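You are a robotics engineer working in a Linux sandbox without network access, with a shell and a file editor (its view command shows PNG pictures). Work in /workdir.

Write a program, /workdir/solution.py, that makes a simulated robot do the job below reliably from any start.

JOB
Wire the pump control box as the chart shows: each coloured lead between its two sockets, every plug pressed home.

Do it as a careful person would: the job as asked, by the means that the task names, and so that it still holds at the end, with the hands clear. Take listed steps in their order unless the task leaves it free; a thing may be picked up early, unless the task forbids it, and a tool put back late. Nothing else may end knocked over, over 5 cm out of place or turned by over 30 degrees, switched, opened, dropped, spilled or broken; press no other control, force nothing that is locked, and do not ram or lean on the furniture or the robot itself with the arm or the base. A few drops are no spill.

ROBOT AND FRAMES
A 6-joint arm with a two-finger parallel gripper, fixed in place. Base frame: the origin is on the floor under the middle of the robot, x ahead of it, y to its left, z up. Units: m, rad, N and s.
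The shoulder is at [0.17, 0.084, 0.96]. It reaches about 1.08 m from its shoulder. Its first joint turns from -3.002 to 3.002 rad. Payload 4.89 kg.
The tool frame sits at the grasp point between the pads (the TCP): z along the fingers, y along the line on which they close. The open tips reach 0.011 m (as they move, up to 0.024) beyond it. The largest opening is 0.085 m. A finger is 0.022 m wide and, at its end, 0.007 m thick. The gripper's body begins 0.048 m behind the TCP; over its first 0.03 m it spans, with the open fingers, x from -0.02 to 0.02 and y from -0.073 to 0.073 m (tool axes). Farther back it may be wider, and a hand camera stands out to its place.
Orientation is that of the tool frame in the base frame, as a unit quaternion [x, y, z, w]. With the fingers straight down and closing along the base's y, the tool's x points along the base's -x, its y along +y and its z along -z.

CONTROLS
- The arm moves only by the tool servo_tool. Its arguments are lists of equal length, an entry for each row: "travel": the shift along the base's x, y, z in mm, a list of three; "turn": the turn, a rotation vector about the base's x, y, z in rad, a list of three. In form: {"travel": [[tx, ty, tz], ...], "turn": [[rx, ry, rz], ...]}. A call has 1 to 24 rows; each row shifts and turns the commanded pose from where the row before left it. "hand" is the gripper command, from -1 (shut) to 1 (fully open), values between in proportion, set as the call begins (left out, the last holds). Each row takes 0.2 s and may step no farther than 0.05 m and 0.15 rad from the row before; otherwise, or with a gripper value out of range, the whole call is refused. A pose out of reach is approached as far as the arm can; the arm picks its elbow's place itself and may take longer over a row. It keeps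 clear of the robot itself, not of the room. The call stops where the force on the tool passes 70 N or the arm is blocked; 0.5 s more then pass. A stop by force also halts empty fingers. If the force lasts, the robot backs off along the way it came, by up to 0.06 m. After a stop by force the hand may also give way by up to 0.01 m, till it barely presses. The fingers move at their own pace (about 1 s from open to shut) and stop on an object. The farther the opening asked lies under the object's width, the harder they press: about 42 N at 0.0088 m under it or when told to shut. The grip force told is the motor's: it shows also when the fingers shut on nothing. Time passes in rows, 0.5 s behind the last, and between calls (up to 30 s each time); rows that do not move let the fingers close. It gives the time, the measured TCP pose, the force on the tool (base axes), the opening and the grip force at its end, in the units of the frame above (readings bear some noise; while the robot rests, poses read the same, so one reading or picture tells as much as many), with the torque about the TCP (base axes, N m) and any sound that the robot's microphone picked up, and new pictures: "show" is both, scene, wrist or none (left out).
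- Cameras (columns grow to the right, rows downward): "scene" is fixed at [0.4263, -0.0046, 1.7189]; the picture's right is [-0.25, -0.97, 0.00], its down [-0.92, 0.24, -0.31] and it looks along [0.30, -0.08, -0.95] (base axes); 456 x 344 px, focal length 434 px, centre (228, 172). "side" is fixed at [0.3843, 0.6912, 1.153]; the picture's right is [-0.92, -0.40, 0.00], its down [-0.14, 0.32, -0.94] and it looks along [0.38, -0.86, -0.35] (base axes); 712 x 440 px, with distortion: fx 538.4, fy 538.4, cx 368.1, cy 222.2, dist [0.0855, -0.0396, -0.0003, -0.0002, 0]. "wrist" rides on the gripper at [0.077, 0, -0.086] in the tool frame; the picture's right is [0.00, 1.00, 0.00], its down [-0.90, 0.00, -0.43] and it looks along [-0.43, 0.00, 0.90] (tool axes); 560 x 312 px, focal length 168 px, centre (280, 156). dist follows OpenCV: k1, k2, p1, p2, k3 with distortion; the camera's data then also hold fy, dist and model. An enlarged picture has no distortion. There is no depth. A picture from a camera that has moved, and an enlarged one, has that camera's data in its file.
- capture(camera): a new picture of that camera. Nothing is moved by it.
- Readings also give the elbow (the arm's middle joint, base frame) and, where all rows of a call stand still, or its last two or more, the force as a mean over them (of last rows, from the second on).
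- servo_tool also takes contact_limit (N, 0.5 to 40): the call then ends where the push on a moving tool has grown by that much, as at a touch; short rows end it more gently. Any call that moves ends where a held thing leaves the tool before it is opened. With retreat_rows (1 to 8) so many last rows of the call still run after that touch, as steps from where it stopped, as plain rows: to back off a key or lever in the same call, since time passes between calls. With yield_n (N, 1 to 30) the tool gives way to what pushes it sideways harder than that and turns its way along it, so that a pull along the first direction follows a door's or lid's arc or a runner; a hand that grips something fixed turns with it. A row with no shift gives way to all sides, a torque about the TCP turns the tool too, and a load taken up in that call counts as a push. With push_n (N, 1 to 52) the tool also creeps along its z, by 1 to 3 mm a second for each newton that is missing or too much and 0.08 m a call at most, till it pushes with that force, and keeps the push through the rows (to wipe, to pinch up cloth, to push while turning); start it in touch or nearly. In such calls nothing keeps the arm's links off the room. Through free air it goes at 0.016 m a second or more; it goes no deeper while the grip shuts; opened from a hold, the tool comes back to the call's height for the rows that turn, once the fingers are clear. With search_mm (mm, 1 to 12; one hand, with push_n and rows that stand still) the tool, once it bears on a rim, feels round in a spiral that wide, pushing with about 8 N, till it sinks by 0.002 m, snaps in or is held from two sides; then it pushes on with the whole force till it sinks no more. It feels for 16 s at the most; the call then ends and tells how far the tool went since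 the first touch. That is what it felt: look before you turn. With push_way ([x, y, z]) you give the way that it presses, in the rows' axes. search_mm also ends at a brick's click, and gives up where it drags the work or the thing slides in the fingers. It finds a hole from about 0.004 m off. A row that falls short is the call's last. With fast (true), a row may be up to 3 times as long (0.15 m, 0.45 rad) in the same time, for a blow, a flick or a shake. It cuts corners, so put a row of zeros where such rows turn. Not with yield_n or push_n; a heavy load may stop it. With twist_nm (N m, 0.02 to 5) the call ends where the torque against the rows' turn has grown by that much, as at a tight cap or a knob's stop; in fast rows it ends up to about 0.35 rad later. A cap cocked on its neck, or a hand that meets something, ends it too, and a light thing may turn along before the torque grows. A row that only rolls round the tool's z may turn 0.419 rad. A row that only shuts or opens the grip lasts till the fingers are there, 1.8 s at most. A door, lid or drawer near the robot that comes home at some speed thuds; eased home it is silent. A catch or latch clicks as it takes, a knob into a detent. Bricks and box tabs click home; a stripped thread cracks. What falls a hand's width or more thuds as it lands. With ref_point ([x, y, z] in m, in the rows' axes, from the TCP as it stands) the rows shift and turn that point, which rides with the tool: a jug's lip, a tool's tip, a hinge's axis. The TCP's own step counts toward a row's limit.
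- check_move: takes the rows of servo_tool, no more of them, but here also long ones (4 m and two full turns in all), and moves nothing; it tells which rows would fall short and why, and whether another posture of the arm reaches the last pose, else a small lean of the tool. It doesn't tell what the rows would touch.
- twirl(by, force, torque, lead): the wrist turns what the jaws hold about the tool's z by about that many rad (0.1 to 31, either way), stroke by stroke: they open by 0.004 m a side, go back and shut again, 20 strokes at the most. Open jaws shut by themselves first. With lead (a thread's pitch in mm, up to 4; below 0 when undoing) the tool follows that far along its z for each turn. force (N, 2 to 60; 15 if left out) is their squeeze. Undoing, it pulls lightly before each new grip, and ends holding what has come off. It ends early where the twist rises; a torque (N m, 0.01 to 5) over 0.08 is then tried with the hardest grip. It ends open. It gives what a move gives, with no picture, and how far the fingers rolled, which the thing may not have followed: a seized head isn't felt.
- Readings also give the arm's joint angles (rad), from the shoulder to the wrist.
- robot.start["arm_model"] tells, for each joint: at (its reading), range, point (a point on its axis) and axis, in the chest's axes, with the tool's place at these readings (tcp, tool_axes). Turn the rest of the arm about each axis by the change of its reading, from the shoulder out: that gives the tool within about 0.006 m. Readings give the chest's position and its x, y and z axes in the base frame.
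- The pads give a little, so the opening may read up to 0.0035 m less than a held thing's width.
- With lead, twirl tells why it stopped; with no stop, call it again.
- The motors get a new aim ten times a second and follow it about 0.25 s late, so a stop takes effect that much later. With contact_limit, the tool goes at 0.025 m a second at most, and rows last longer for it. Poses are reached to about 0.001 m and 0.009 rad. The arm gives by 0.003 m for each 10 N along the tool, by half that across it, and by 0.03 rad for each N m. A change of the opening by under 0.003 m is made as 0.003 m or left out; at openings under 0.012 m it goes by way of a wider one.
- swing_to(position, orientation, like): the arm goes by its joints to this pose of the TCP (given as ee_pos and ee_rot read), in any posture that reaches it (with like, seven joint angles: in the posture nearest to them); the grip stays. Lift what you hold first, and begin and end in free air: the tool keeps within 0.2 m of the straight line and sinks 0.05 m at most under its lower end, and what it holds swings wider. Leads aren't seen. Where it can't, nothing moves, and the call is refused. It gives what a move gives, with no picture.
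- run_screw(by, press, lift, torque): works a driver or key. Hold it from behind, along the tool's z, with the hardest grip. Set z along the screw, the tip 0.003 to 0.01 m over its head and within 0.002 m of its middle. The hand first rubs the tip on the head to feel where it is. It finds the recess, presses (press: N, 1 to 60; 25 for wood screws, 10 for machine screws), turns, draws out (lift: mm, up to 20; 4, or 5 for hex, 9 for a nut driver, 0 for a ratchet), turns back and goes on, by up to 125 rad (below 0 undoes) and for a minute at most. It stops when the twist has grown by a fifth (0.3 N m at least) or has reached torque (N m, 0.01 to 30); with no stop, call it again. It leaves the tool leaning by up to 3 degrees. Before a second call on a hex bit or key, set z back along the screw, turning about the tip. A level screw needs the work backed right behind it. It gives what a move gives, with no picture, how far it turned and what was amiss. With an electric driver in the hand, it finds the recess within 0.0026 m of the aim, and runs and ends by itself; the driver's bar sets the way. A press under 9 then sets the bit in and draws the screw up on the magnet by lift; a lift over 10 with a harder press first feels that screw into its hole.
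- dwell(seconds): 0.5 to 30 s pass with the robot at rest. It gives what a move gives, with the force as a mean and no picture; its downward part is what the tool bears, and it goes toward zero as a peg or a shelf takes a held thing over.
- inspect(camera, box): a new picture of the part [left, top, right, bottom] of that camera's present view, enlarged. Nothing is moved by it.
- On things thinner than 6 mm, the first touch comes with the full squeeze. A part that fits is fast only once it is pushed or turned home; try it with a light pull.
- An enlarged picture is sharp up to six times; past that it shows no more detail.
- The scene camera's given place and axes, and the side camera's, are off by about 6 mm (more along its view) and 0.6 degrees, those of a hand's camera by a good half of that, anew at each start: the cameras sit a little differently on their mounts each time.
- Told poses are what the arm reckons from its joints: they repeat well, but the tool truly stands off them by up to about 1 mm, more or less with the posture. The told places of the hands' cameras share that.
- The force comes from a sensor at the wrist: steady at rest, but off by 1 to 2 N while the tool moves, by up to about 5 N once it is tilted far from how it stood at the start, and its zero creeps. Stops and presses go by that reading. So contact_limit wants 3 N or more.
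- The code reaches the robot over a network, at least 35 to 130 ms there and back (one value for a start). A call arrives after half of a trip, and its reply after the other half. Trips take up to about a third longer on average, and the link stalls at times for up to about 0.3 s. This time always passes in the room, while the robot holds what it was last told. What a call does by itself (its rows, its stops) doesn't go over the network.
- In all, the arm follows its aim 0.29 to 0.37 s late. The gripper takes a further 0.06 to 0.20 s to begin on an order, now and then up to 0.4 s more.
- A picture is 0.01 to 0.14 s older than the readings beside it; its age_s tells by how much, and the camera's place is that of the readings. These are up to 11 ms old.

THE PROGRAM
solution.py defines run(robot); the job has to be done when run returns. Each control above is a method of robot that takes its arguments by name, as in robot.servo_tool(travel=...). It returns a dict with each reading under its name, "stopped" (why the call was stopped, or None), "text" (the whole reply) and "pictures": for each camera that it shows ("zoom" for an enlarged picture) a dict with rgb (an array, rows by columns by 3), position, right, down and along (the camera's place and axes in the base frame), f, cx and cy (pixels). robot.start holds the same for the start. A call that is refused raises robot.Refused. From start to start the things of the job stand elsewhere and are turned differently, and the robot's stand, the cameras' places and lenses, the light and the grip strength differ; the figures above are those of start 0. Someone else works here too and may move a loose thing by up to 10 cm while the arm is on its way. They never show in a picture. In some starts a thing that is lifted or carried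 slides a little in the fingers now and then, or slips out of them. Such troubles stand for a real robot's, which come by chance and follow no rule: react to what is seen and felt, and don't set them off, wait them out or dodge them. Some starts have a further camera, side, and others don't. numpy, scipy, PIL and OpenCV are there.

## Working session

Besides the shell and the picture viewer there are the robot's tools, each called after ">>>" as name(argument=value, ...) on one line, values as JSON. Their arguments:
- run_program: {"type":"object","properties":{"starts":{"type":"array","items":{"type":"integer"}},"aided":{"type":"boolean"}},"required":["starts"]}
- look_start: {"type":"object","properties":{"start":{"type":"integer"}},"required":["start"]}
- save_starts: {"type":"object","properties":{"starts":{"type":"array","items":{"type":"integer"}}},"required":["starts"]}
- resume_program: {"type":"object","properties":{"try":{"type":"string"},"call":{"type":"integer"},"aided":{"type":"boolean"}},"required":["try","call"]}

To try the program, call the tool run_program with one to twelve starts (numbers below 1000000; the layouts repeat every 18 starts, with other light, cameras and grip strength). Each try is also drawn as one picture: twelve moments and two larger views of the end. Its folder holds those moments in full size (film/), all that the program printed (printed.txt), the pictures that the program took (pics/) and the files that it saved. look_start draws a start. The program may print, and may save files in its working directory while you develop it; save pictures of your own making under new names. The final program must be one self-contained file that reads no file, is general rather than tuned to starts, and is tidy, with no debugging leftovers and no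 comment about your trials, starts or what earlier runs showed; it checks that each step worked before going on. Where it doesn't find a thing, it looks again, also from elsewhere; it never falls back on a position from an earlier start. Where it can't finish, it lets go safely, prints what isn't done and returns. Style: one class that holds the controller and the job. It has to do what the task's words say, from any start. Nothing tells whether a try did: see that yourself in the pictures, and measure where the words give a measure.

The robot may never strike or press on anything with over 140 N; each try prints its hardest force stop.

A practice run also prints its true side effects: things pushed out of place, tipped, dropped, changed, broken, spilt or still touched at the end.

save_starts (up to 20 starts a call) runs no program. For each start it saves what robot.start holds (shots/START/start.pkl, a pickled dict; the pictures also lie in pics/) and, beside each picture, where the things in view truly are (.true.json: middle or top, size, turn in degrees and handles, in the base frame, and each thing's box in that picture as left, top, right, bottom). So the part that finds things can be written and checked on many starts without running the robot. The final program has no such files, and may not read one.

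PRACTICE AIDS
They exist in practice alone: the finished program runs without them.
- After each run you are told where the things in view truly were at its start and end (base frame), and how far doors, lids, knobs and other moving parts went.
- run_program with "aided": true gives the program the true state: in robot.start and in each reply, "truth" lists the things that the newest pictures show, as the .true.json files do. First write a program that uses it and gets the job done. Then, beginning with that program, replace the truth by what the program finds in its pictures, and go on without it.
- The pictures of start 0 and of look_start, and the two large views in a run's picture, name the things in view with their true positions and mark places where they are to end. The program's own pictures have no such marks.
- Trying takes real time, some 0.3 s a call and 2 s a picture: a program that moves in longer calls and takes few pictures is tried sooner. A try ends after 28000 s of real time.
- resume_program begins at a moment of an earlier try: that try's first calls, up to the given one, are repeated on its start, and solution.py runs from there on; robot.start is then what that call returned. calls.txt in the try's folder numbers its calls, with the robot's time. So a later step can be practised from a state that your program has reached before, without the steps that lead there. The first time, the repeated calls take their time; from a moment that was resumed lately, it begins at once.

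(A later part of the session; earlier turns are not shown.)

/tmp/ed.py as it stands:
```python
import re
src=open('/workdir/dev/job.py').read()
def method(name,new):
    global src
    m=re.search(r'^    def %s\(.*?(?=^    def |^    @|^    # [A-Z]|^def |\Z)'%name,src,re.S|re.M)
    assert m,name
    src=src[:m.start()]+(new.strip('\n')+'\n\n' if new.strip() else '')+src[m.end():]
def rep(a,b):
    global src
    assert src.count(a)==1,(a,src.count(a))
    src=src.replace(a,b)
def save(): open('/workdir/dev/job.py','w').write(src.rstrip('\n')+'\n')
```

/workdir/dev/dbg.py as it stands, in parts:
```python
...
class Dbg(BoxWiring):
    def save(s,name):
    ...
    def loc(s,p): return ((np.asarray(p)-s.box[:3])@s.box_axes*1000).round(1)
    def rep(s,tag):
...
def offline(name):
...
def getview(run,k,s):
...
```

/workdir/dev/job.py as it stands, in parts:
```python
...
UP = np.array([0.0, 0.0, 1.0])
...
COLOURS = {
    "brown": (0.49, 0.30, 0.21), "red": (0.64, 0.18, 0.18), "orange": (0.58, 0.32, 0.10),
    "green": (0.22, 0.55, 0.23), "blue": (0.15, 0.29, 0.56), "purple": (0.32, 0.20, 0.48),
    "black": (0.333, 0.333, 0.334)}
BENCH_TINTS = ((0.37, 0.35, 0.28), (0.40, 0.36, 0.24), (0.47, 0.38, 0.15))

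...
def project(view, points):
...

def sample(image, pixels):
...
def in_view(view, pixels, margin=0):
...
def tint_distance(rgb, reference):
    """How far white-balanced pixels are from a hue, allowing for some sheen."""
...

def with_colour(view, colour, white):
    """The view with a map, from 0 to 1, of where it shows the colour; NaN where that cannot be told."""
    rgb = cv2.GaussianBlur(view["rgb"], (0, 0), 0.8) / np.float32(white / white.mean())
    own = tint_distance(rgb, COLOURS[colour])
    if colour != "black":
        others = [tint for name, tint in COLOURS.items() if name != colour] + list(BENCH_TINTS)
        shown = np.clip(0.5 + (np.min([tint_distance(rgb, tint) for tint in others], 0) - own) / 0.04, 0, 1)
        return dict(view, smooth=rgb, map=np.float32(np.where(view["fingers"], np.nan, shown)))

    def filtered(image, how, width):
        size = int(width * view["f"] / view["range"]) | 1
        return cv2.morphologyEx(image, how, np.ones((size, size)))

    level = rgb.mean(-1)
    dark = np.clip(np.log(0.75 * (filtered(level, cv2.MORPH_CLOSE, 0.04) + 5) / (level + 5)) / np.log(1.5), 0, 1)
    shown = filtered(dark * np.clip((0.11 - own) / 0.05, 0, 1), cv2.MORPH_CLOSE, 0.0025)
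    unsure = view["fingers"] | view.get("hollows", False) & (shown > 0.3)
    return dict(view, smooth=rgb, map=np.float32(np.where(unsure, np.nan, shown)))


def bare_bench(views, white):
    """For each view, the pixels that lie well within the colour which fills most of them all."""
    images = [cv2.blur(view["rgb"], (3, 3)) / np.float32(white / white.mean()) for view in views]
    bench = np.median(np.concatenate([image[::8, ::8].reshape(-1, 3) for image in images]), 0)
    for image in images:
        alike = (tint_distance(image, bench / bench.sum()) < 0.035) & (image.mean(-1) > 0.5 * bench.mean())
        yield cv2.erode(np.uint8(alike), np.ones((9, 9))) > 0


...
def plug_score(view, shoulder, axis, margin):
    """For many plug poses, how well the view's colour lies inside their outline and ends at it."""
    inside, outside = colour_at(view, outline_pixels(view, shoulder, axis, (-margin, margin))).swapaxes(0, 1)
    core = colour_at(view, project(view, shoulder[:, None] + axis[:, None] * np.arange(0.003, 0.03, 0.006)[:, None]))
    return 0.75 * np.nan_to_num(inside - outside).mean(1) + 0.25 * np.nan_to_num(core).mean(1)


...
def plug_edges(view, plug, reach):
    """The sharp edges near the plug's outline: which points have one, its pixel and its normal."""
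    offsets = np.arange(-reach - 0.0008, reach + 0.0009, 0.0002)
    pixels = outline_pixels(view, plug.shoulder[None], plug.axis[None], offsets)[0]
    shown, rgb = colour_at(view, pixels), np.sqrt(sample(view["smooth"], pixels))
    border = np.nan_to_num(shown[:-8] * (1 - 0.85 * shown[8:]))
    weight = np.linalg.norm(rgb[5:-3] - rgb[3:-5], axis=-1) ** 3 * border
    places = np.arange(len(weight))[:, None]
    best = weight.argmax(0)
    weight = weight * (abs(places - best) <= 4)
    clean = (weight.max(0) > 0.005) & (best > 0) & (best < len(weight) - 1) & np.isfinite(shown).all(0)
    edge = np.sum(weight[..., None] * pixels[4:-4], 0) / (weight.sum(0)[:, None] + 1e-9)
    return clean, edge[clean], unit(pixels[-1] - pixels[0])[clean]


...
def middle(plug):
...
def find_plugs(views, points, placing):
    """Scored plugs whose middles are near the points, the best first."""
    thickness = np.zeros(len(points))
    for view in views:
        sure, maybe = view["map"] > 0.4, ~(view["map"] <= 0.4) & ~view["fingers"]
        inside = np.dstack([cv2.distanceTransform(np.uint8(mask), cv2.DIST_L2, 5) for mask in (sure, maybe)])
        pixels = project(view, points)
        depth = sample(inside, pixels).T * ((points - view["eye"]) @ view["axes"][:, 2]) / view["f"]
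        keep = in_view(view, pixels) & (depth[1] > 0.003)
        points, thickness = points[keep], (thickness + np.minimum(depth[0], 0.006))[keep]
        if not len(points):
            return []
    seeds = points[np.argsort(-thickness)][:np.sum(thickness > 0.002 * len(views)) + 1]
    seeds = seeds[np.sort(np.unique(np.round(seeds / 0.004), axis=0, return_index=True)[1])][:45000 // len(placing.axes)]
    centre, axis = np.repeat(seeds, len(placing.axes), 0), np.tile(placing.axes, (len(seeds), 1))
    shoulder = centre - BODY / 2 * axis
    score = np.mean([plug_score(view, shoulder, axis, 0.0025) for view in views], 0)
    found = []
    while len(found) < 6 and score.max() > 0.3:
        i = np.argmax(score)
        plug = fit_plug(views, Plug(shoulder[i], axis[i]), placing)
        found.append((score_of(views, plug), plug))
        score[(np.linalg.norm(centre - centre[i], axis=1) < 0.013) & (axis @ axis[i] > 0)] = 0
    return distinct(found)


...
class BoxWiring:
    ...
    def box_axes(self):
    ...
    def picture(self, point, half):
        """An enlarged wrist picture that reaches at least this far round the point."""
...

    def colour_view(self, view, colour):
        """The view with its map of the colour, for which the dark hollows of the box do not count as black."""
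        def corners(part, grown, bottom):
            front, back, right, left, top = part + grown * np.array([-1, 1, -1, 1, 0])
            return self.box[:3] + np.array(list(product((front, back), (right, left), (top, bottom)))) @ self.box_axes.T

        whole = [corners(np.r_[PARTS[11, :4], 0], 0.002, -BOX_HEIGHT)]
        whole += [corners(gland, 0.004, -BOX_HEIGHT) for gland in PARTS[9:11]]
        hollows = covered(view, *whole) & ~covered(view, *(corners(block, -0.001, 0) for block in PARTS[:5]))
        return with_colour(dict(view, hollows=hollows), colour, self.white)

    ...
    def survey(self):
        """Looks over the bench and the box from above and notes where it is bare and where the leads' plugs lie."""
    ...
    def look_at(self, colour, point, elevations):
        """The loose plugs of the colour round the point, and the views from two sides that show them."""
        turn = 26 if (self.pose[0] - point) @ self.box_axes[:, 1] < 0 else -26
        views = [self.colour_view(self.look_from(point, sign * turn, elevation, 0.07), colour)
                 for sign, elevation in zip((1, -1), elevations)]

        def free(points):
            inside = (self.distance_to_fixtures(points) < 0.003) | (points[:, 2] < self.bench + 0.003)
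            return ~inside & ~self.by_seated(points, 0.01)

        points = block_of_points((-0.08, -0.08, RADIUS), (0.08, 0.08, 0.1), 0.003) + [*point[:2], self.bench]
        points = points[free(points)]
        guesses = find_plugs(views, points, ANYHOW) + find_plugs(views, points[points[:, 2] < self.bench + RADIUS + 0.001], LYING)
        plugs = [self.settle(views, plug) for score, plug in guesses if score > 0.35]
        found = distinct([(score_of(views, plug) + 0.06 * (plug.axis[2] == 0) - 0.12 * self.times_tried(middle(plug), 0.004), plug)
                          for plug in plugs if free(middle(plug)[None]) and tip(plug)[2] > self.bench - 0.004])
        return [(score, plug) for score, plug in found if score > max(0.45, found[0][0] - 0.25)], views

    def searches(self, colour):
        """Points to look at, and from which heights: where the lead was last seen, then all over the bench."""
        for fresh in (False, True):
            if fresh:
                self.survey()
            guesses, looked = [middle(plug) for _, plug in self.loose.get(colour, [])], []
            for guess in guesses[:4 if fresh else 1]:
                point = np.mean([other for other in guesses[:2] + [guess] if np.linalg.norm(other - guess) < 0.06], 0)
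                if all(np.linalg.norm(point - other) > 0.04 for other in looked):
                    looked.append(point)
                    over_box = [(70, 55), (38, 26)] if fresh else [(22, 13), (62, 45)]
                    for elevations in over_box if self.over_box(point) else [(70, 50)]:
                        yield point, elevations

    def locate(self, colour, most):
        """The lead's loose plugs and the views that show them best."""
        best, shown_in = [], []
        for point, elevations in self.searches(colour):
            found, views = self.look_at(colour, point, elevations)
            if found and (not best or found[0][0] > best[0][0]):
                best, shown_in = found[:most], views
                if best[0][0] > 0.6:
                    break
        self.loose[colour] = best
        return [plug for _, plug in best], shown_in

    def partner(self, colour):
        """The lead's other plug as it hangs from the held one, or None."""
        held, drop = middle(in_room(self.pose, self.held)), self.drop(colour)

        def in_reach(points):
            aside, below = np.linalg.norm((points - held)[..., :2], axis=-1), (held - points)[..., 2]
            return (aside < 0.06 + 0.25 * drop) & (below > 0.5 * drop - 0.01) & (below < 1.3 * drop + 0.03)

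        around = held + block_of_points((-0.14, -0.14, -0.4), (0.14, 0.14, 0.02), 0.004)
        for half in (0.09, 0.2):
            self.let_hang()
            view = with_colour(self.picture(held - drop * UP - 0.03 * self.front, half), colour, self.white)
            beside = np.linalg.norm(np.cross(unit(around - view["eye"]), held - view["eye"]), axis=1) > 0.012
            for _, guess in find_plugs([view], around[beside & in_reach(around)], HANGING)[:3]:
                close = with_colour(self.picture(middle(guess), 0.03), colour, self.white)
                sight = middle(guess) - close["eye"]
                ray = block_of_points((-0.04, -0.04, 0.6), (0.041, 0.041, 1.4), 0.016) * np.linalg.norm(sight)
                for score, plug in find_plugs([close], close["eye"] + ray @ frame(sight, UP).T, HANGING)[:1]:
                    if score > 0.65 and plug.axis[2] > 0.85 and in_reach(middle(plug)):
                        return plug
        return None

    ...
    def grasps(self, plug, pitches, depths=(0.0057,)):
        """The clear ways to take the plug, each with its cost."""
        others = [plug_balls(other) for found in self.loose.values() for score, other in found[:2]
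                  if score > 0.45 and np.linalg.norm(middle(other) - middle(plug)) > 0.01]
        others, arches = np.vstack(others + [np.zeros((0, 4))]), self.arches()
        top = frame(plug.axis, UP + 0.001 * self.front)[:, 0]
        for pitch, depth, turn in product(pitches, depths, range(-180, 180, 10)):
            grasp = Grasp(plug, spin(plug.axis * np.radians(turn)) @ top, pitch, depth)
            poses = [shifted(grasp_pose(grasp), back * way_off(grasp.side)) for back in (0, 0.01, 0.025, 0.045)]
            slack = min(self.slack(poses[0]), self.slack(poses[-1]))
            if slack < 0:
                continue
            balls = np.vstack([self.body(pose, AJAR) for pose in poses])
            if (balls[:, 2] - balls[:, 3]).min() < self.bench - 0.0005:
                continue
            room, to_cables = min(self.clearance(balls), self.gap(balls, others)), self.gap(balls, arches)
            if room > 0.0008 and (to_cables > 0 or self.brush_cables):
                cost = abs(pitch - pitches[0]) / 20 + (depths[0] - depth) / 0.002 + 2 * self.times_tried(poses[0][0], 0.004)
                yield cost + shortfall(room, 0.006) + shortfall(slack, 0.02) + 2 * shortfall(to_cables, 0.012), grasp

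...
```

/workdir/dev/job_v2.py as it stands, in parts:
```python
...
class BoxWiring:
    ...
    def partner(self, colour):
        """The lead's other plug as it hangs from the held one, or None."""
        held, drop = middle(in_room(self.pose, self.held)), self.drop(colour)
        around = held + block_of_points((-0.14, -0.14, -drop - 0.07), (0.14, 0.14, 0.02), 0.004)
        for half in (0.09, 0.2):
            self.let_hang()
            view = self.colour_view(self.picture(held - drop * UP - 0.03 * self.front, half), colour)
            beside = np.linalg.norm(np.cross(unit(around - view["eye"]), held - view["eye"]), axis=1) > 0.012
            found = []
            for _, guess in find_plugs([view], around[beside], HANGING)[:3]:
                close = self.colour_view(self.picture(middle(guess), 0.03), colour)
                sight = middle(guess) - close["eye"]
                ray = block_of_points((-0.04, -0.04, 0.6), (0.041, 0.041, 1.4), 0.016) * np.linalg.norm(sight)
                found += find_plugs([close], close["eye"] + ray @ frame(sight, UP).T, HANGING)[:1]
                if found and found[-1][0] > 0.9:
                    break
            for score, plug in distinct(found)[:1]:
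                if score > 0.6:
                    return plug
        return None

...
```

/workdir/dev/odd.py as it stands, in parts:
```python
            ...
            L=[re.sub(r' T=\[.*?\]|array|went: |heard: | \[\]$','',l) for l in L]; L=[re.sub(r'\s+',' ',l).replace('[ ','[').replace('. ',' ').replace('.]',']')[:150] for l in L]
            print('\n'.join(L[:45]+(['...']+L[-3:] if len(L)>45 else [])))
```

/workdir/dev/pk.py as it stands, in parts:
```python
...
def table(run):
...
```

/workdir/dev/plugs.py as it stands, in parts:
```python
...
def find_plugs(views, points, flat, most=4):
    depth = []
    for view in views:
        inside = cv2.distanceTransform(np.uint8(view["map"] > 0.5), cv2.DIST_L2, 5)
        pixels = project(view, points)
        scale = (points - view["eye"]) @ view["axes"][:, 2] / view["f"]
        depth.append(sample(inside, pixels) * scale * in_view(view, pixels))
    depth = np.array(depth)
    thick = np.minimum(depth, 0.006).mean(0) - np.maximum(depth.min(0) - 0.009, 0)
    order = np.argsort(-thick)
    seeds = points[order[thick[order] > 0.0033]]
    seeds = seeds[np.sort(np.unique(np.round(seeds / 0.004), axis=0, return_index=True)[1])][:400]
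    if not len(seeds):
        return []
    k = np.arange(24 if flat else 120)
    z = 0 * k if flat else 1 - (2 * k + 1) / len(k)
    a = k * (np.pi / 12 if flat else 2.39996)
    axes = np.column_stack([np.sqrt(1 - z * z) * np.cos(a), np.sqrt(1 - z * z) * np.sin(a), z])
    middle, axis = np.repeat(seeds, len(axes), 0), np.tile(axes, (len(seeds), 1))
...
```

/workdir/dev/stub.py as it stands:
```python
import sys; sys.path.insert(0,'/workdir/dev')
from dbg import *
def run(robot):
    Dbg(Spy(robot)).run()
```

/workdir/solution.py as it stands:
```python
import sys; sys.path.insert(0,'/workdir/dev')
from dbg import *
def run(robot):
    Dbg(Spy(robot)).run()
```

```bash
cd /workdir; python3 dev/odd.py 023
```

```text
===== 023_start4
== 023_start4_black call 21
#25 look black [106 -271 -36] (70, 50) ['0.87 (88 -247 -36|-0.46 -0.89 0.00)', '0.83 (124 -267 -36|-0.46 -0.89 0.00)']
#30 servo err 3.7 t=49.7 at=[73.8 -273.1 -14.9] F=[1.9, 0.0, 3.7] open=0.0249 stop=TOUCH
#31 take True [88 -247 -36] 35 -27 2.1 0.0119
#35 servo err 27.0 t=61.5 at=[200.4 -280.1 -35.8] F=[1.7, 0.2, 2.2] open=0.0119 stop=TOUCH
#37 laid (200 -280 -36|-0.50 -0.86 0.00) 1.0
#41 look black [194 -290 -36] (70, 50) ['0.87 (203 -286 -36|-0.68 -0.73 0.00)']
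#46 take True [203 -286 -36] 35 -43 5.7 0.0119
#52 partner (([5., 2., -58]), ([-0.48, 0.02, 0.88]))
 seat motor COM 60 spot [54 -60 0]
#59 press 22 110.9 [58.3 -116.3 1 ] 23.2 ['snap']
#67 look black [54 -60 22] (22, 13)
#71 look black [54 -60 22] (62, 45)
#80 survey brown:0.97,0.96,0.55 red:0.99,0.99,0.42 orange:0.99,0.99,0.59 green:1.00,1.00,0.50 blue:0.97,0.96,0.55 purple:1.00,0.98,0.61 black:0.45,0.4
#82 travel failed [-288.6 163.7 118.1] -1
#84 look black [-242 186 -36] (70, 50)
#88 look black [40 -75 6] (70, 55)
#92 look black [40 -75 6] (38, 26)
#96 look black [-244 -170 -36] (70, 50)
#96 FREE black motor COM
#100 look black [58 -116 12] (22, 13) ['0.69 (58 -116 1|0.01 0.03 1.00)', '0.50 (22 -98 13|-0.13 0.11 0.98)', '0.49 (78 -106 0|0.05 0.06 1.00)']
#103 take False [22 -98 13] 35 -11 0.0252
#107 look black [45 -110 17] (22, 13) ['0.65 (58 -116 0|0.02 0.03 1.00)']
#112 take True [58 -116 0] 35 -53 6.1 0.0128
#113 servo err 0.5 t=191.7 at=[57.4 -116.3 69.9] F=[-0.7, 1.8, 0.6] open=0.0 stop=stopped in row 3: the held thing left the tool; the commanded pose i
#115 laid (58 -116 0|0.02 0.03 1.00) 0.0
#119 look black [58 -116 12] (22, 13)
#123 look black [58 -116 12] (62, 45)
#132 survey brown:0.97,0.97,0.54 red:0.99,0.98,0.55 orange:0.98,0.98,0.59 green:1.00,1.00,0.47 blue:0.97,0.96,0.56 purple:0.99,0.99,0.59 black:0.49,0.
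#134 travel failed [-288.9 168.5 118.1] -1
#136 look black [-242 191 -36] (70, 50)
#144 survey brown:0.98,0.97,0.53 red:0.98,0.98,0.56 orange:0.98,0.97,0.57 green:1.00,1.00,0.54 blue:0.98,0.97,0.51 purple:1.00,0.99,0.59 black:0.55,0.
#148 look black [-244 -528 -36] (70, 50)
#152 look black [-241 212 -36] (70, 50)
#160 survey brown:0.97,0.97,0.54 red:0.99,0.97,0.53 orange:1.00,0.99,0.58 green:1.00,1.00,0.53 blue:0.98,0.96,0.55 purple:1.00,0.98,0.47 black:0.48,0.
#164 look black [-244 -528 -36] (70, 50)
#168 look black [-242 164 -36] (70, 50)
#176 survey brown:0.96,0.95,0.54 red:0.99,0.98,0.41 orange:0.99,0.98,0.53 green:1.00,1.00,0.58 blue:0.97,0.95,0.50 purple:0.99,0.99,0.48 black:0.53,0.
#180 look black [-244 -528 -36] (70, 50)
#184 look black [-242 185 -36] (70, 50)
#192 survey brown:0.96,0.94,0.54 red:0.98,0.98,0.54 orange:0.98,0.98,0.59 green:1.00,1.00,0.52 blue:0.98,0.97,0.49 purple:1.00,0.99,0.58 black:0.53,0.
#196 look black [-244 -528 -36] (70, 50)
#200 look black [-242 168 -36] (70, 50)
#208 survey brown:0.96,0.95,0.50 red:0.98,0.98,0.55 orange:0.99,0.98,0.56 green:1.00,1.00,0.57 blue:0.98,0.97,0.49 purple:1.00,0.99,0.44 black:0.48,0.
#212 look black [-242 214 -36] (70, 50)
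...
#228 look black [-242 176 -36] (70, 50)
#232 look black [-244 -527 -36] (70, 50)
DONE black False 414.6
== 023_start4_black call 544
#553 survey black:0.51,0.48,0.46
#557 look black [-244 -528 -36] (70, 50)
#561 look black [-242 183 -36] (70, 50)
#569 survey black:0.43,0.41,0.38
#573 look black [-244 -528 -36] (70, 50)
#577 look black [-244 -204 -36] (70, 50)
#581 look black [-242 198 -36] (70, 50)
#589 survey black:0.53,0.47,0.47
#593 look black [-245 -528 -36] (70, 50)
#597 look black [-242 188 -36] (70, 50)
#605 survey black:0.52,0.49,0.48
#609 look black [-244 -524 -36] (70, 50)
#613 look black [-242 164 -36] (70, 50)
#617 look black [-244 -178 -36] (70, 50)
#625 survey black:0.46,0.45,0.45
#629 look black [-244 -527 -36] (70, 50)
#633 look black [-242 217 -36] (70, 50)
#641 survey black:0.50,0.47,0.46
#645 look black [-242 166 -36] (70, 50)
#649 look black [-244 -528 -36] (70, 50)
#657 survey black:0.51,0.47,0.46
#661 look black [-244 -529 -36] (70, 50)
#665 look black [-243 238 -36] (70, 50)
#667 travel failed [-288.4 153.9 118.1] -1
#669 look black [-242 177 -36] (70, 50)
#677 survey black:0.51,0.48,0.45
#681 look black [-245 -530 -36] (70, 50)
#685 look black [-242 204 -36] (70, 50)
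#693 survey black:0.53,0.50,0.46
#697 look black [-244 -527 -36] (70, 50)
#701 look black [-242 166 -36] (70, 50)
#709 survey black:0.52,0.48,0.46
#713 look black [-244 -523 -36] (70, 50)
#717 look black [-242 228 -36] (70, 50)
#725 survey black:0.54,0.51,0.48
#729 look black [-244 -528 -36] (70, 50)
#733 look black [-242 160 -36] (70, 50)
#741 survey black:0.47,0.45,0.43
#745 look black [-245 -529 -36] (70, 50)
#749 look black [-242 210 -36] (70, 50)
DONE black False 1258.5
== 023_start4_black call 767
#775 survey black:0.52,0.47,0.46
#779 look black [-244 -528 -36] (70, 50)
#783 look black [-242 176 -36] (70, 50)
#791 survey black:0.43,0.42,0.42
#795 look black [-244 -529 -36] (70, 50)
#799 look black [-242 196 -36] (70, 50)
#807 survey black:0.52,0.50,0.49
#811 look black [-244 -524 -36] (70, 50)
#815 look black [-242 177 -36] (70, 50)
#819 look black [-244 -224 -36] (70, 50)
#827 survey black:0.52,0.46,0.44
#831 look black [-244 -528 -36] (70, 50)
#835 look black [-242 228 -36] (70, 50)
#837 travel failed [-288.7 137.4 118.1] -1
#839 look black [-242 160 -36] (70, 50)
#843 look black [-244 -191 -36] (70, 50)
#851 survey black:0.51,0.50,0.48
#855 look black [-244 -528 -36] (70, 50)
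#859 look black [-242 162 -36] (70, 50)
#863 look black [-244 -224 -36] (70, 50)
#867 look black [-242 236 -36] (70, 50)
#875 survey black:0.52,0.49,0.46
#879 look black [-245 -528 -36] (70, 50)
#883 look black [-242 164 -36] (70, 50)
#887 look black [-244 -171 -36] (70, 50)
#891 look black [-242 228 -36] (70, 50)
#899 survey black:0.50,0.46,0.45
#903 look black [-242 179 -36] (70, 50)
#907 look black [-242 220 -36] (70, 50)
#911 look black [-244 -528 -36] (70, 50)
#919 survey black:0.53,0.50,0.48
#923 look black [-244 -529 -36] (70, 50)
#927 look black [-244 -221 -36] (70, 50)
#931 look black [-242 164 -36] (70, 50)
#939 survey black:0.48,0.46,0.46
#943 look black [-244 -528 -36] (70, 50)
#947 look black [-243 166 -36] (70, 50)
#951 look black [-242 229 -36] (70, 50)
#959 survey black:0.53,0.46,0.46
#963 look black [-244 -527 -36] (70, 50)
#967 look black [-241 190 -36] (70, 50)
#975 survey black:0.53,0.48,0.46
#979 look black [-245 -529 -36] (70, 50)
#983 look black [-244 -220 -36] (70, 50)
...
#995 survey black:0.49,0.48,0.46
#999 look black [-242 202 -36] (70, 50)
DONE black False 1642.3
===== 023_start5
== 023_start5_red call 86
#90 look red [9 254 -36] (70, 50) ['1.06 (-3 240 -36|-0.14 0.99 0.00)', '1.06 (39 246 -36|-0.15 0.99 0.00)']
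#95 take True [-3 240 -36] 35 8 6.0 0.012
#100 partner (([8., -29., -31]), ([-0.15, -0.17, 0.97]))
 seat switch OUT 0 spot [60 -27 0]
#107 press 22 194.8 [53.1 24.5 11.3] 22.7
#114 press 22 204.6 [57.8 23.7 1.9] 20.8 ['snap']
#123 look red [60 -27 22] (22, 13) ['1.00 (60 -28 10|0.05 0.11 0.99)']
#128 take True [60 -28 10] 35 -14 5.1 0.0127
 seat overload IN 0 spot [60 -27 0]
#133 press 22 233.6 [54 -24.3 -1 ] 18.9 ['snap']
#142 rise True red:0.3 red:0.2
DONE red True 244.5
```

```bash
cd /workdir; python3 dev/pk.py 023_start4 3 0.85 39 41 50-52 65 67 69 71 109 117 123
```

```text
(no output)
```

View /workdir/dev/m1.png

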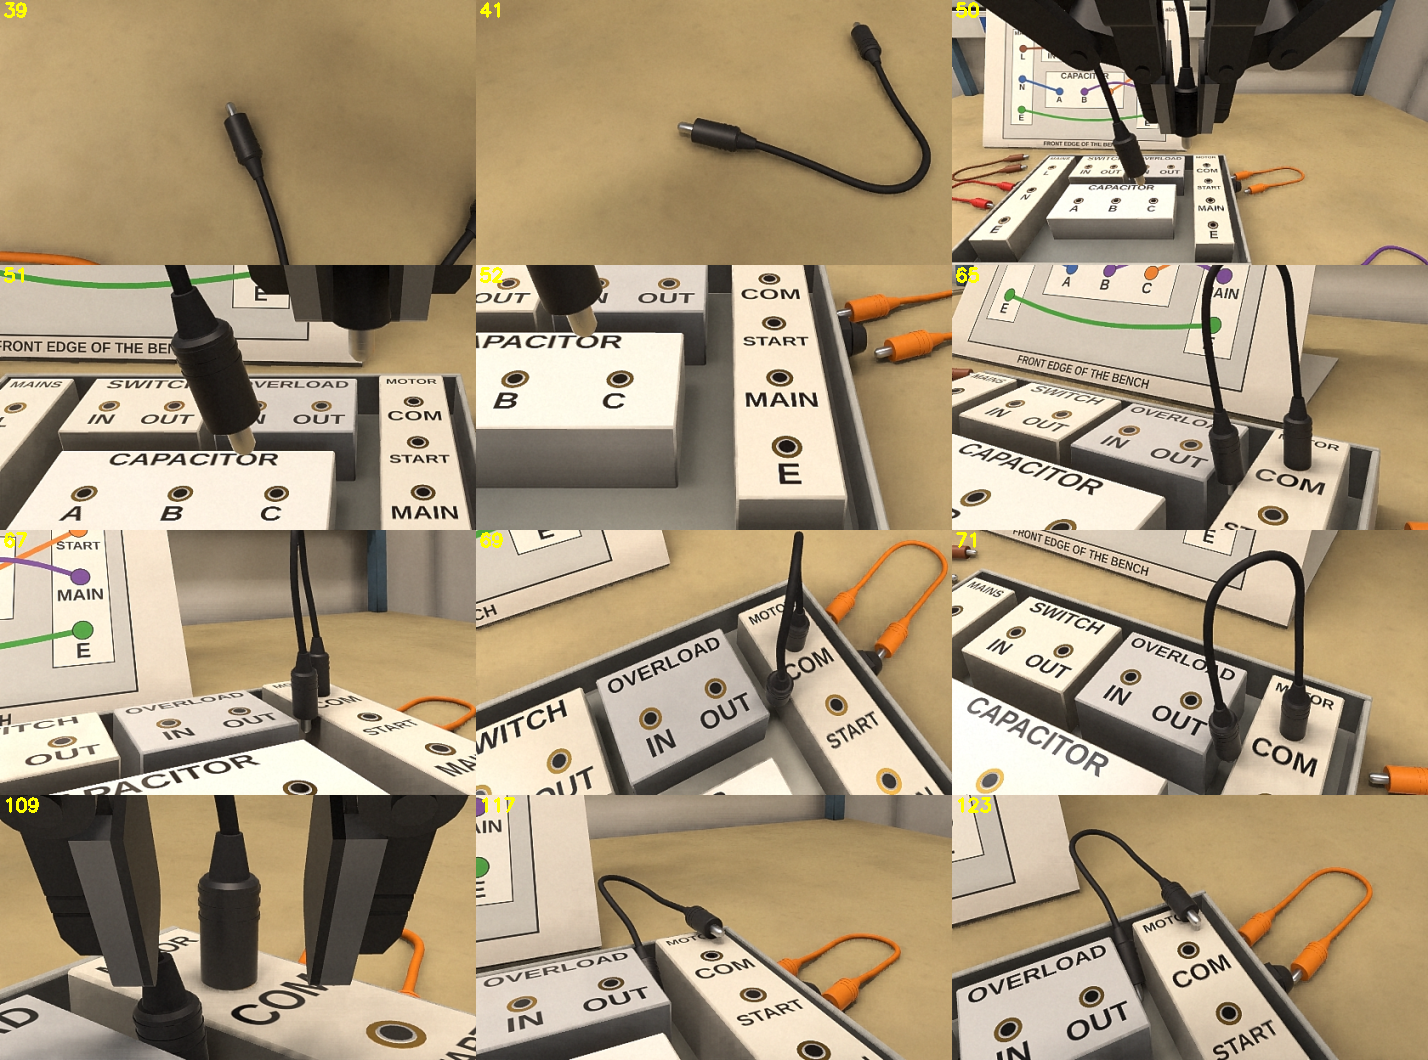

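```bash
cd /workdir; cat > dev/t19.py <<'EOF'
import sys; sys.path.insert(0,'/workdir/dev')
from dbg import *
ims=[]
for run,ks in (('023_start4',(41,51,67,71,123)),('020_start5',(25,51,62,64,68)),('017_start6',(25,63,100,102,106)),('017_start0',(25,36,48,52,115))):
    s=offline(run+'_black'); print(run,s.white)
    for k in ks:
        v=getview(run,k,s); l=cv2.GaussianBlur(v['rgb'],(0,0),1).mean(-1)/s.white.mean()
        edges=[0.1,0.15,0.2,0.25,0.3,0.4,0.5]; pal=np.uint8([(0,0,0),(160,0,0),(255,120,0),(0,200,0),(0,255,255),(0,120,255),(0,0,200),(255,255,255)])
        ims.append(cv2.resize(pal[np.digitize(l,edges)][::-1,::-1],(336,187),interpolation=cv2.INTER_AREA))
cv2.imwrite('/workdir/dev/m1.png',np.vstack([np.hstack(ims[i:i+5]) for i in range(0,len(ims),5)]))
EOF
python3 dev/t19.py
```

```text
023_start4 [245.027  225.934  201.3734]
020_start5 [206.4038 190.8248 175.0111]
017_start6 [195.9742 172.0709 148.3367]
017_start0 [180.4645 164.9454 149.7394]
```

View /workdir/dev/m1.png

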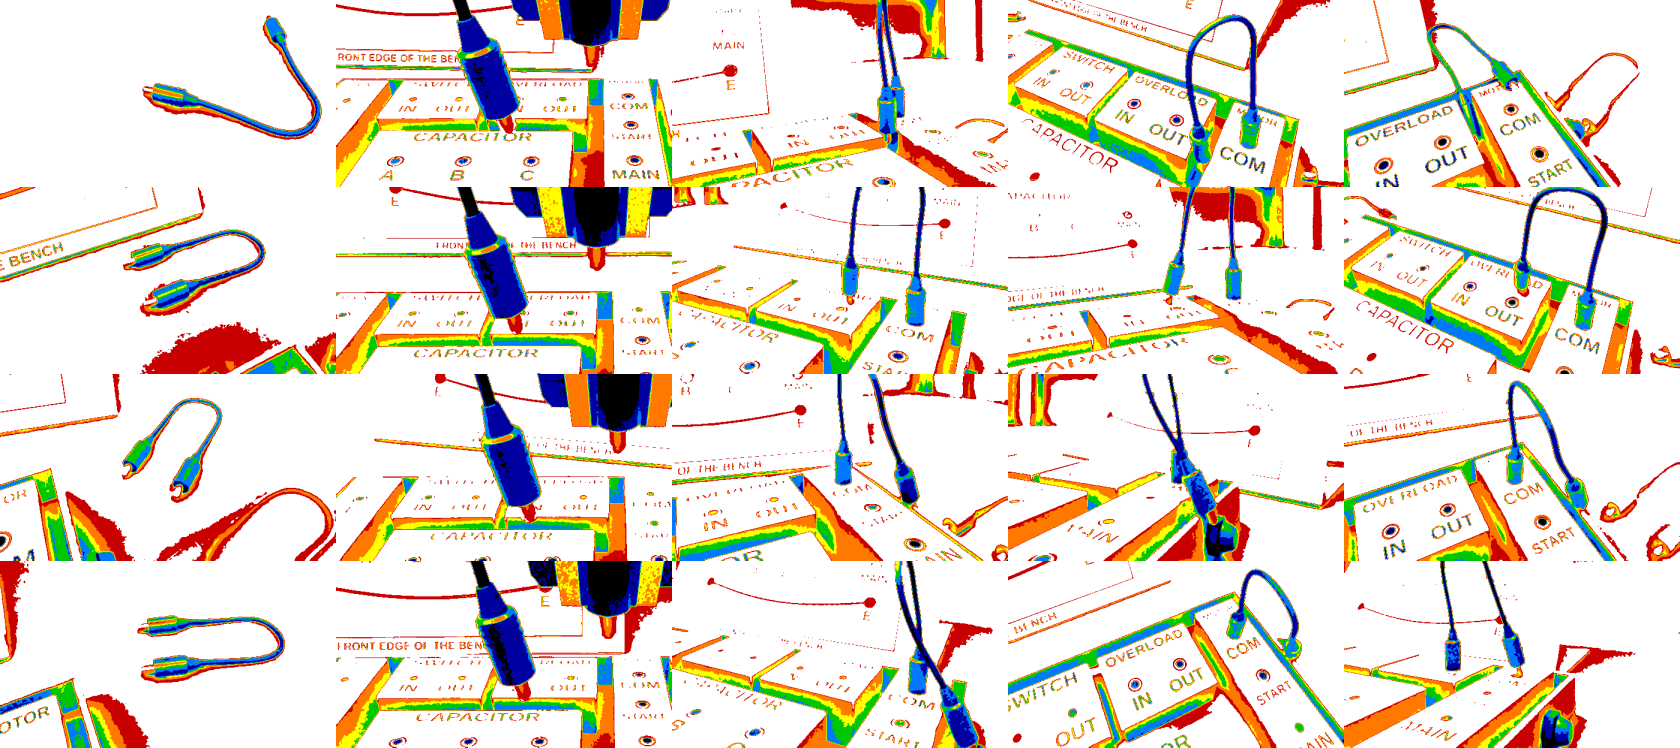

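```bash
cd /workdir; cp dev/job.py dev/job_v3.py; cat > /tmp/e3.py <<'EOF'
exec(open('/tmp/ed.py').read())
a=src.index('def with_colour('); b=src.index('def bare_bench(')
src=src[:a]+'''def with_colour(view, colour, white):
    """The view with a map of the colour: 0 where it is not, 1 or more where it is, NaN behind the fingers."""
    rgb = cv2.GaussianBlur(view["rgb"], (0, 0), 0.8) / np.float32(white / white.mean())
    own = tint_distance(rgb, COLOURS[colour])
    if colour == "black":
        # The darker the higher, so that a plug still stands out against a shadow; print and sheen are filtered out.
        shown = np.maximum(0, np.log(0.42 * white.mean() / (rgb.mean(-1) + 1)) / 0.37) * np.clip((0.11 - own) / 0.05, 0, 1)
        for how, width in ((cv2.MORPH_OPEN, 0.0018), (cv2.MORPH_CLOSE, 0.0025)):
            shown = cv2.morphologyEx(shown, how, np.ones([int(width * view["f"] / view["range"]) | 1] * 2))
    else:
        others = [tint for name, tint in COLOURS.items() if name != colour] + list(BENCH_TINTS)
        shown = np.clip(0.5 + (np.min([tint_distance(rgb, tint) for tint in others], 0) - own) / 0.04, 0, 1)
    return dict(view, smooth=rgb, map=np.float32(np.where(view["fingers"], np.nan, shown)))


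'''+src[b:]
rep('''    return 0.75 * np.nan_to_num(inside - outside).mean(1) + 0.25 * np.nan_to_num(core).mean(1)''',
'''    contrast = np.clip(inside - outside, -1, np.minimum(inside, 1))
    return 0.75 * np.nan_to_num(contrast).mean(1) + 0.25 * np.nan_to_num(np.minimum(core, 1)).mean(1)''')
rep("border = np.nan_to_num(shown[:-8] * (1 - 0.85 * shown[8:]))","border = np.nan_to_num(np.minimum(shown[:-8], 1) * np.clip(shown[:-8] - shown[8:], 0.15, 1))")
method('colour_view','''
    def colour_view(self, view, colour):
        return with_colour(view, colour, self.white)
''')
rep('''        sure, maybe = view["map"] > 0.4, ~(view["map"] <= 0.4) & ~view["fingers"]
        inside = np.dstack([cv2.distanceTransform(np.uint8(mask), cv2.DIST_L2, 5) for mask in (sure, maybe)])
        pixels = project(view, points)
        depth = sample(inside, pixels).T * ((points - view["eye"]) @ view["axes"][:, 2]) / view["f"]
        keep = in_view(view, pixels) & (depth[1] > 0.003)
        points, thickness = points[keep], (thickness + np.minimum(depth[0], 0.006))[keep]
        if not len(points):
            return []
    seeds = points[np.argsort(-thickness)][:np.sum(thickness > 0.002 * len(views)) + 1]
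''','''        inside = cv2.distanceTransform(np.uint8(view["map"] > 0.5), cv2.DIST_L2, 5)
        pixels = project(view, points)
        depth = sample(inside, pixels) * ((points - view["eye"]) @ view["axes"][:, 2]) / view["f"]
        keep = in_view(view, pixels) & (depth > 0.003)
        strength = strength + np.minimum(depth, 0.006) * np.minimum(np.nan_to_num(sample(view["map"], pixels)), 2)
        points, strength = points[keep], strength[keep]
    if not len(points):
        return []
    seeds = points[np.argsort(-strength)]
''')
rep("    thickness = np.zeros(len(points))\n","    strength = 0\n")
save()
EOF
python3 /tmp/e3.py; cat > dev/t20.py <<'EOF'
import sys; sys.path.insert(0,'/workdir/dev')
from dbg import *
import pk
T0=time.time()
if 'p' in sys.argv[1]:
  for run,k0 in (('017_start0',35),('017_start6',62),('017_start2',56),('017_start10',35),('023_start4',50),('020_start1',35)):
    s=offline(run+'_black'); T=sorted(pk.table(run)); ks=[k for k in T if k0<=k<k0+4]
    v0=getview(run,ks[0],s); s.held=v0['held']; p,R=v0['pose']
    s.state=dict(s.state,ee_pos=p,ee_rot=Rotation.from_matrix(R).as_quat()); s.let_hang=lambda:0
    def pic(point,half):
        if half>0.05: return v0
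        c=[getview(run,k,s) for k in ks[1:]]
        return min(c,key=lambda v:np.linalg.norm(project(v,point)-[280,156]))
    s.picture=pic; s.robot.last={}
    s.partner('black')
if 'l' in sys.argv[1]:
  for run,a,pt,seated in (('017_start2',25,(56,-278,-36),()),('017_start6',25,(91,-226,-36),()),('017_start2',47,(0,-372,-36),()),('023_start4',25,(106,-271,-36),()),('020_start5',25,(191,-117,-36),()),
      ('023_start4',67,(54,-60,22),(7,)),('023_start4',71,(54,-60,22),(7,)),('023_start4',100,(58,-116,12),()),('023_start4',119,(58,-116,12),()),('023_start4',123,(58,-116,12),()),
      ('020_start5',64,(54,-60,22),(7,)),('020_start5',68,(54,-60,22),(7,)),('020_start5',85,(73,-54,6),(7,)),('020_start5',89,(73,-54,6),(7,)),
      ('017_start6',102,(58,-116,12),()),('017_start6',106,(58,-116,12),()),('017_start6',133,(54,-117,22),(6,)),('017_start0',87,(58,-116,12),()),('017_start0',91,(58,-116,12),()),('017_start0',115,(54,-117,22),(6,)),('017_start10',50,(60,-60,22),(7,)),('017_start10',54,(60,-60,22),(7,))):
    s=offline(run+'_black'); s.seated=set(seated); vs=[getview(run,k,s) for k in (a-2,a)]; it=iter(vs); s.look_from=lambda *a:next(it); s.robot.n=run[-7:]+':'+str(a)
    s.look_at('black',s.box[:3]+s.box_axes@np.array(pt)/1000,(0,0))
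if 's' in sys.argv[1]:
  for run,k,seated in (('023_start4',21,()),('023_start4',80,(7,)),('023_start4',132,()),('020_start5',21,()),('020_start5',77,(7,)),('017_start6',21,()),('017_start6',90,(7,)),('017_start0',63,(7,)),('017_start10',63,(7,))):
    s=offline(run+'_black'); s.seated=set(seated); s.wiring={'black':s.wiring['black']}; s.loose={}
    it=iter([getview(run,j,s) for j in [j for j in sorted(pk.table(run)) if j<=k][-5:]]); s.picture=lambda *a:next(it); s.travel=lambda *a:1; s.grip=lambda *a:1
    BoxWiring.survey(s); print(run,k,[f'{sc:.2f} {s.loc(middle(p)).round()}' for sc,p in s.loose['black'][:5]])
print(time.time()-T0)
EOF
python3 dev/t20.py pls | sed 's/array//g; s/look black//; s/(0, 0)//; s/  */ /g' | cut -c1-210
```

```text
#21 partner (([ 13., 28., -30.]), ([-0.12, 0.19, 0.98])) []
#21 partner (([ 8., 30., -28.]), ([-0.09, 0.18, 0.98])) []
#21 partner (([ 10., 29., -26.]), ([-0.19, 0.14, 0.97])) []
#21 partner (([ 7., 31., -28.]), ([-0.18, 0.14, 0.97])) []
#767 partner (([ 6., 29., -28.]), ([-0.15, 0.17, 0.98])) []
#21 partner (([ 13., 29., -29.]), ([-0.15, 0.16, 0.97])) []
#_start2:25 [ 56. -278. -36.] ['1.05 (27 -285 -36|0.55 -0.84 0.00)', '1.04 (62 -262 -36|0.55 -0.84 0.00)']
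#_start6:25 [ 91. -226. -36.] ['1.02 (106 -198 -36|0.61 -0.80 0.00)', '1.01 (73 -224 -36|0.61 -0.79 0.00)']
#_start2:47 [ 0. -372. -36.] ['1.01 (5 -362 -36|-0.12 -0.99 0.00)']
#_start4:25 [ 106. -271. -36.] ['1.06 (124 -267 -36|-0.46 -0.89 0.00)', '1.05 (88 -247 -36|-0.46 -0.89 0.00)']
#_start5:25 [ 191. -117. -36.] ['1.06 (221 -103 -36|-0.01 -1.00 0.00)', '1.06 (179 -103 -36|-0.01 -1.00 0.00)']
#_start4:67 [ 54. -60. 22.] ['0.76 (35 -91 -0|-0.12 0.12 0.99)', '0.55 (7 -72 5|-0.71 0.51 0.49)']
#_start4:71 [ 54. -60. 22.] ['0.85 (34 -91 0|-0.11 0.12 0.99)', '0.61 (32 -88 -14|-0.14 0.00 0.99)']
#_start4:100 [ 58. -116. 12.] ['0.99 (58 -116 1|0.01 0.03 1.00)', '0.91 (35 -91 -0|-0.13 0.12 0.98)']
#_start4:119 [ 58. -116. 12.] ['0.86 (76 -126 7|1.00 0.06 -0.02)']
#_start4:123 [ 58. -116. 12.] ['0.72 (92 -91 5|-0.95 0.10 -0.30)', '0.67 (74 -89 -0|-1.00 -0.02 -0.00)', '0.64 (52 -105 43|-0.86 -0.05 0.50)']
#_start5:64 [ 54. -60. 22.] ['1.00 (67 -63 10|-0.25 -0.15 0.96)']
#_start5:68 [ 54. -60. 22.] ['0.90 (68 -63 9|-0.28 -0.14 0.95)', '0.67 (99 -85 -26|-0.29 -0.07 0.96)']
#_start5:85 [ 73. -54. 6.] ['0.82 (70 -64 6|-0.34 -0.03 0.94)', '0.75 (64 -66 22|-0.27 -0.03 0.96)']
#_start5:89 [ 73. -54. 6.] ['0.91 (67 -63 9|-0.25 -0.15 0.96)']
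#_start6:102 [ 58. -116. 12.] ['0.90 (58 -116 0|-0.00 0.00 1.00)', '0.88 (23 -152 -3|-0.15 0.41 0.90)', '0.65 (135 -107 -28|-0.87 0.29 0.41)']
#_start6:106 [ 58. -116. 12.] ['1.00 (59 -116 0|-0.02 0.00 1.00)']
#_start6:133 [ 54. -117. 22.] ['1.00 (52 -114 10|-0.17 0.13 0.98)']
#_start0:87 [ 58. -116. 12.] ['0.92 (24 -152 -3|-0.15 0.40 0.90)', '0.90 (58 -116 0|0.01 -0.03 1.00)']
#_start0:91 [ 58. -116. 12.] ['0.99 (58 -116 -0|-0.01 -0.03 1.00)']
#_start0:115 [ 54. -117. 22.] ['1.00 (61 -117 10|-0.32 0.14 0.94)']
#start10:50 [ 60. -60. 22.] ['0.77 (8 -143 2|0.15 0.63 0.76)', '0.58 (33 -98 10|0.52 -0.34 0.78)']
#start10:54 [ 60. -60. 22.] ['0.65 (27 -89 -4|0.99 0.02 0.12)', '0.63 (95 -94 -11|-0.02 0.97 0.23)', '0.48 (100 -49 -19|-0.46 -0.34 0.82)']
023_start4 21 ['0.96 [ 118. -278. -36.]', '0.90 [ 83. -258. -36.]', '0.75 [111. 122. -36.]', '0.71 [ 89. 138. 6.]', '0.71 [111. 64. -36.]']
023_start4 80 ['0.69 [110. 75. -36.]', '0.67 [111. 63. -36.]', '0.64 [ -83. -145. 6.]', '0.64 [ 34. -88. 6.]', '0.63 [-99. 135. 6.]']
023_start4 132 ['0.73 [111. 64. -36.]', '0.71 [ 42. -94. 6.]', '0.67 [ -84. -145. 6.]', '0.67 [-99. 135. 6.]', '0.64 [ 17. -17. 6.]']
020_start5 21 ['1.00 [ 219. -117. -36.]', '0.99 [ 177. -117. -36.]', '0.74 [ 58. -94. 6.]', '0.73 [110. 62. -36.]', '0.72 [109. -64. -36.]']
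020_start5 77 ['0.80 [ 58. -94. 6.]', '0.70 [110. 63. -36.]', '0.66 [ 37. -94. 6.]', '0.65 [20. 84. 6.]', '0.60 [ 19. -17. 6.]']
017_start6 21 ['0.96 [ 113. -210. -36.]', '0.94 [ 80. -235. -36.]', '0.73 [108. 62. -36.]', '0.68 [108. 76. -36.]', '0.59 [ 37. -94. 6.]']
017_start6 90 ['0.73 [ 45. -94. 6.]', '0.71 [114. -38. -36.]', '0.67 [108. 62. -36.]', '0.67 [86. 84. 6.]', '0.66 [ 78. -156. -36.]']
017_start0 63 ['0.87 [114. -43. -36.]', '0.77 [ 46. -93. 6.]', '0.77 [111. -63. -36.]', '0.75 [ 86. 136. 6.]', '0.74 [ 22. -152. 6.]']
017_start10 63 ['0.90 [ 12. -132. 6.]', '0.72 [ 40. -93. 6.]', '0.71 [ 87. 138. 6.]', '0.70 [108. 76. -36.]', '0.69 [109. 63. -36.]']
53.396838903427124
```

```bash
cd /workdir; cat > /tmp/e4.py <<'EOF'
exec(open('/tmp/ed.py').read())
rep("best[0][0] > 0.6:","best[0][0] > SURE:")
rep("return [(score, plug) for score, plug in found if score > max(0.45, found[0][0] - 0.25)], views",
    "return [(score, plug) for i, (score, plug) in enumerate(found) if score > (SURE if i else 0.45)], views")
rep("score > 0.65 and plug.axis[2] > 0.85","score > SURE and plug.axis[2] > 0.85")
rep("BENCH_TINTS =","SURE = 0.7  # a score that only a real plug reaches\nBENCH_TINTS =")
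rep("guesses[:4 if fresh else 1]","guesses[:6 if fresh else 1]")
rep("with_colour(self.picture(held - drop * UP - 0.03 * self.front, half), colour, self.white)","self.colour_view(self.picture(held - drop * UP - 0.03 * self.front, half), colour)")
rep("with_colour(self.picture(middle(guess), 0.03), colour, self.white)","self.colour_view(self.picture(middle(guess), 0.03), colour)")
rep("if score > 0.45 and np.linalg.norm(middle(other)","if score > SURE and np.linalg.norm(middle(other)")
save()
s=open('/workdir/dev/odd.py').read()
s=s.replace("print('\\n'.join(L[:45]+(['...']+L[-3:] if len(L)>45 else [])))","L=[l[:12] if ' survey ' in l else l for l in L]; N=int(__import__('os').environ.get('N',30)); print('\\n'.join(L[:N]+(['...%d'%len(L)]+L[-1:] if len(L)>N else [])))")
open('/workdir/dev/odd.py','w').write(s)
EOF
python3 /tmp/e4.py; cp dev/stub.py solution.py
```

```text
(no output)
```

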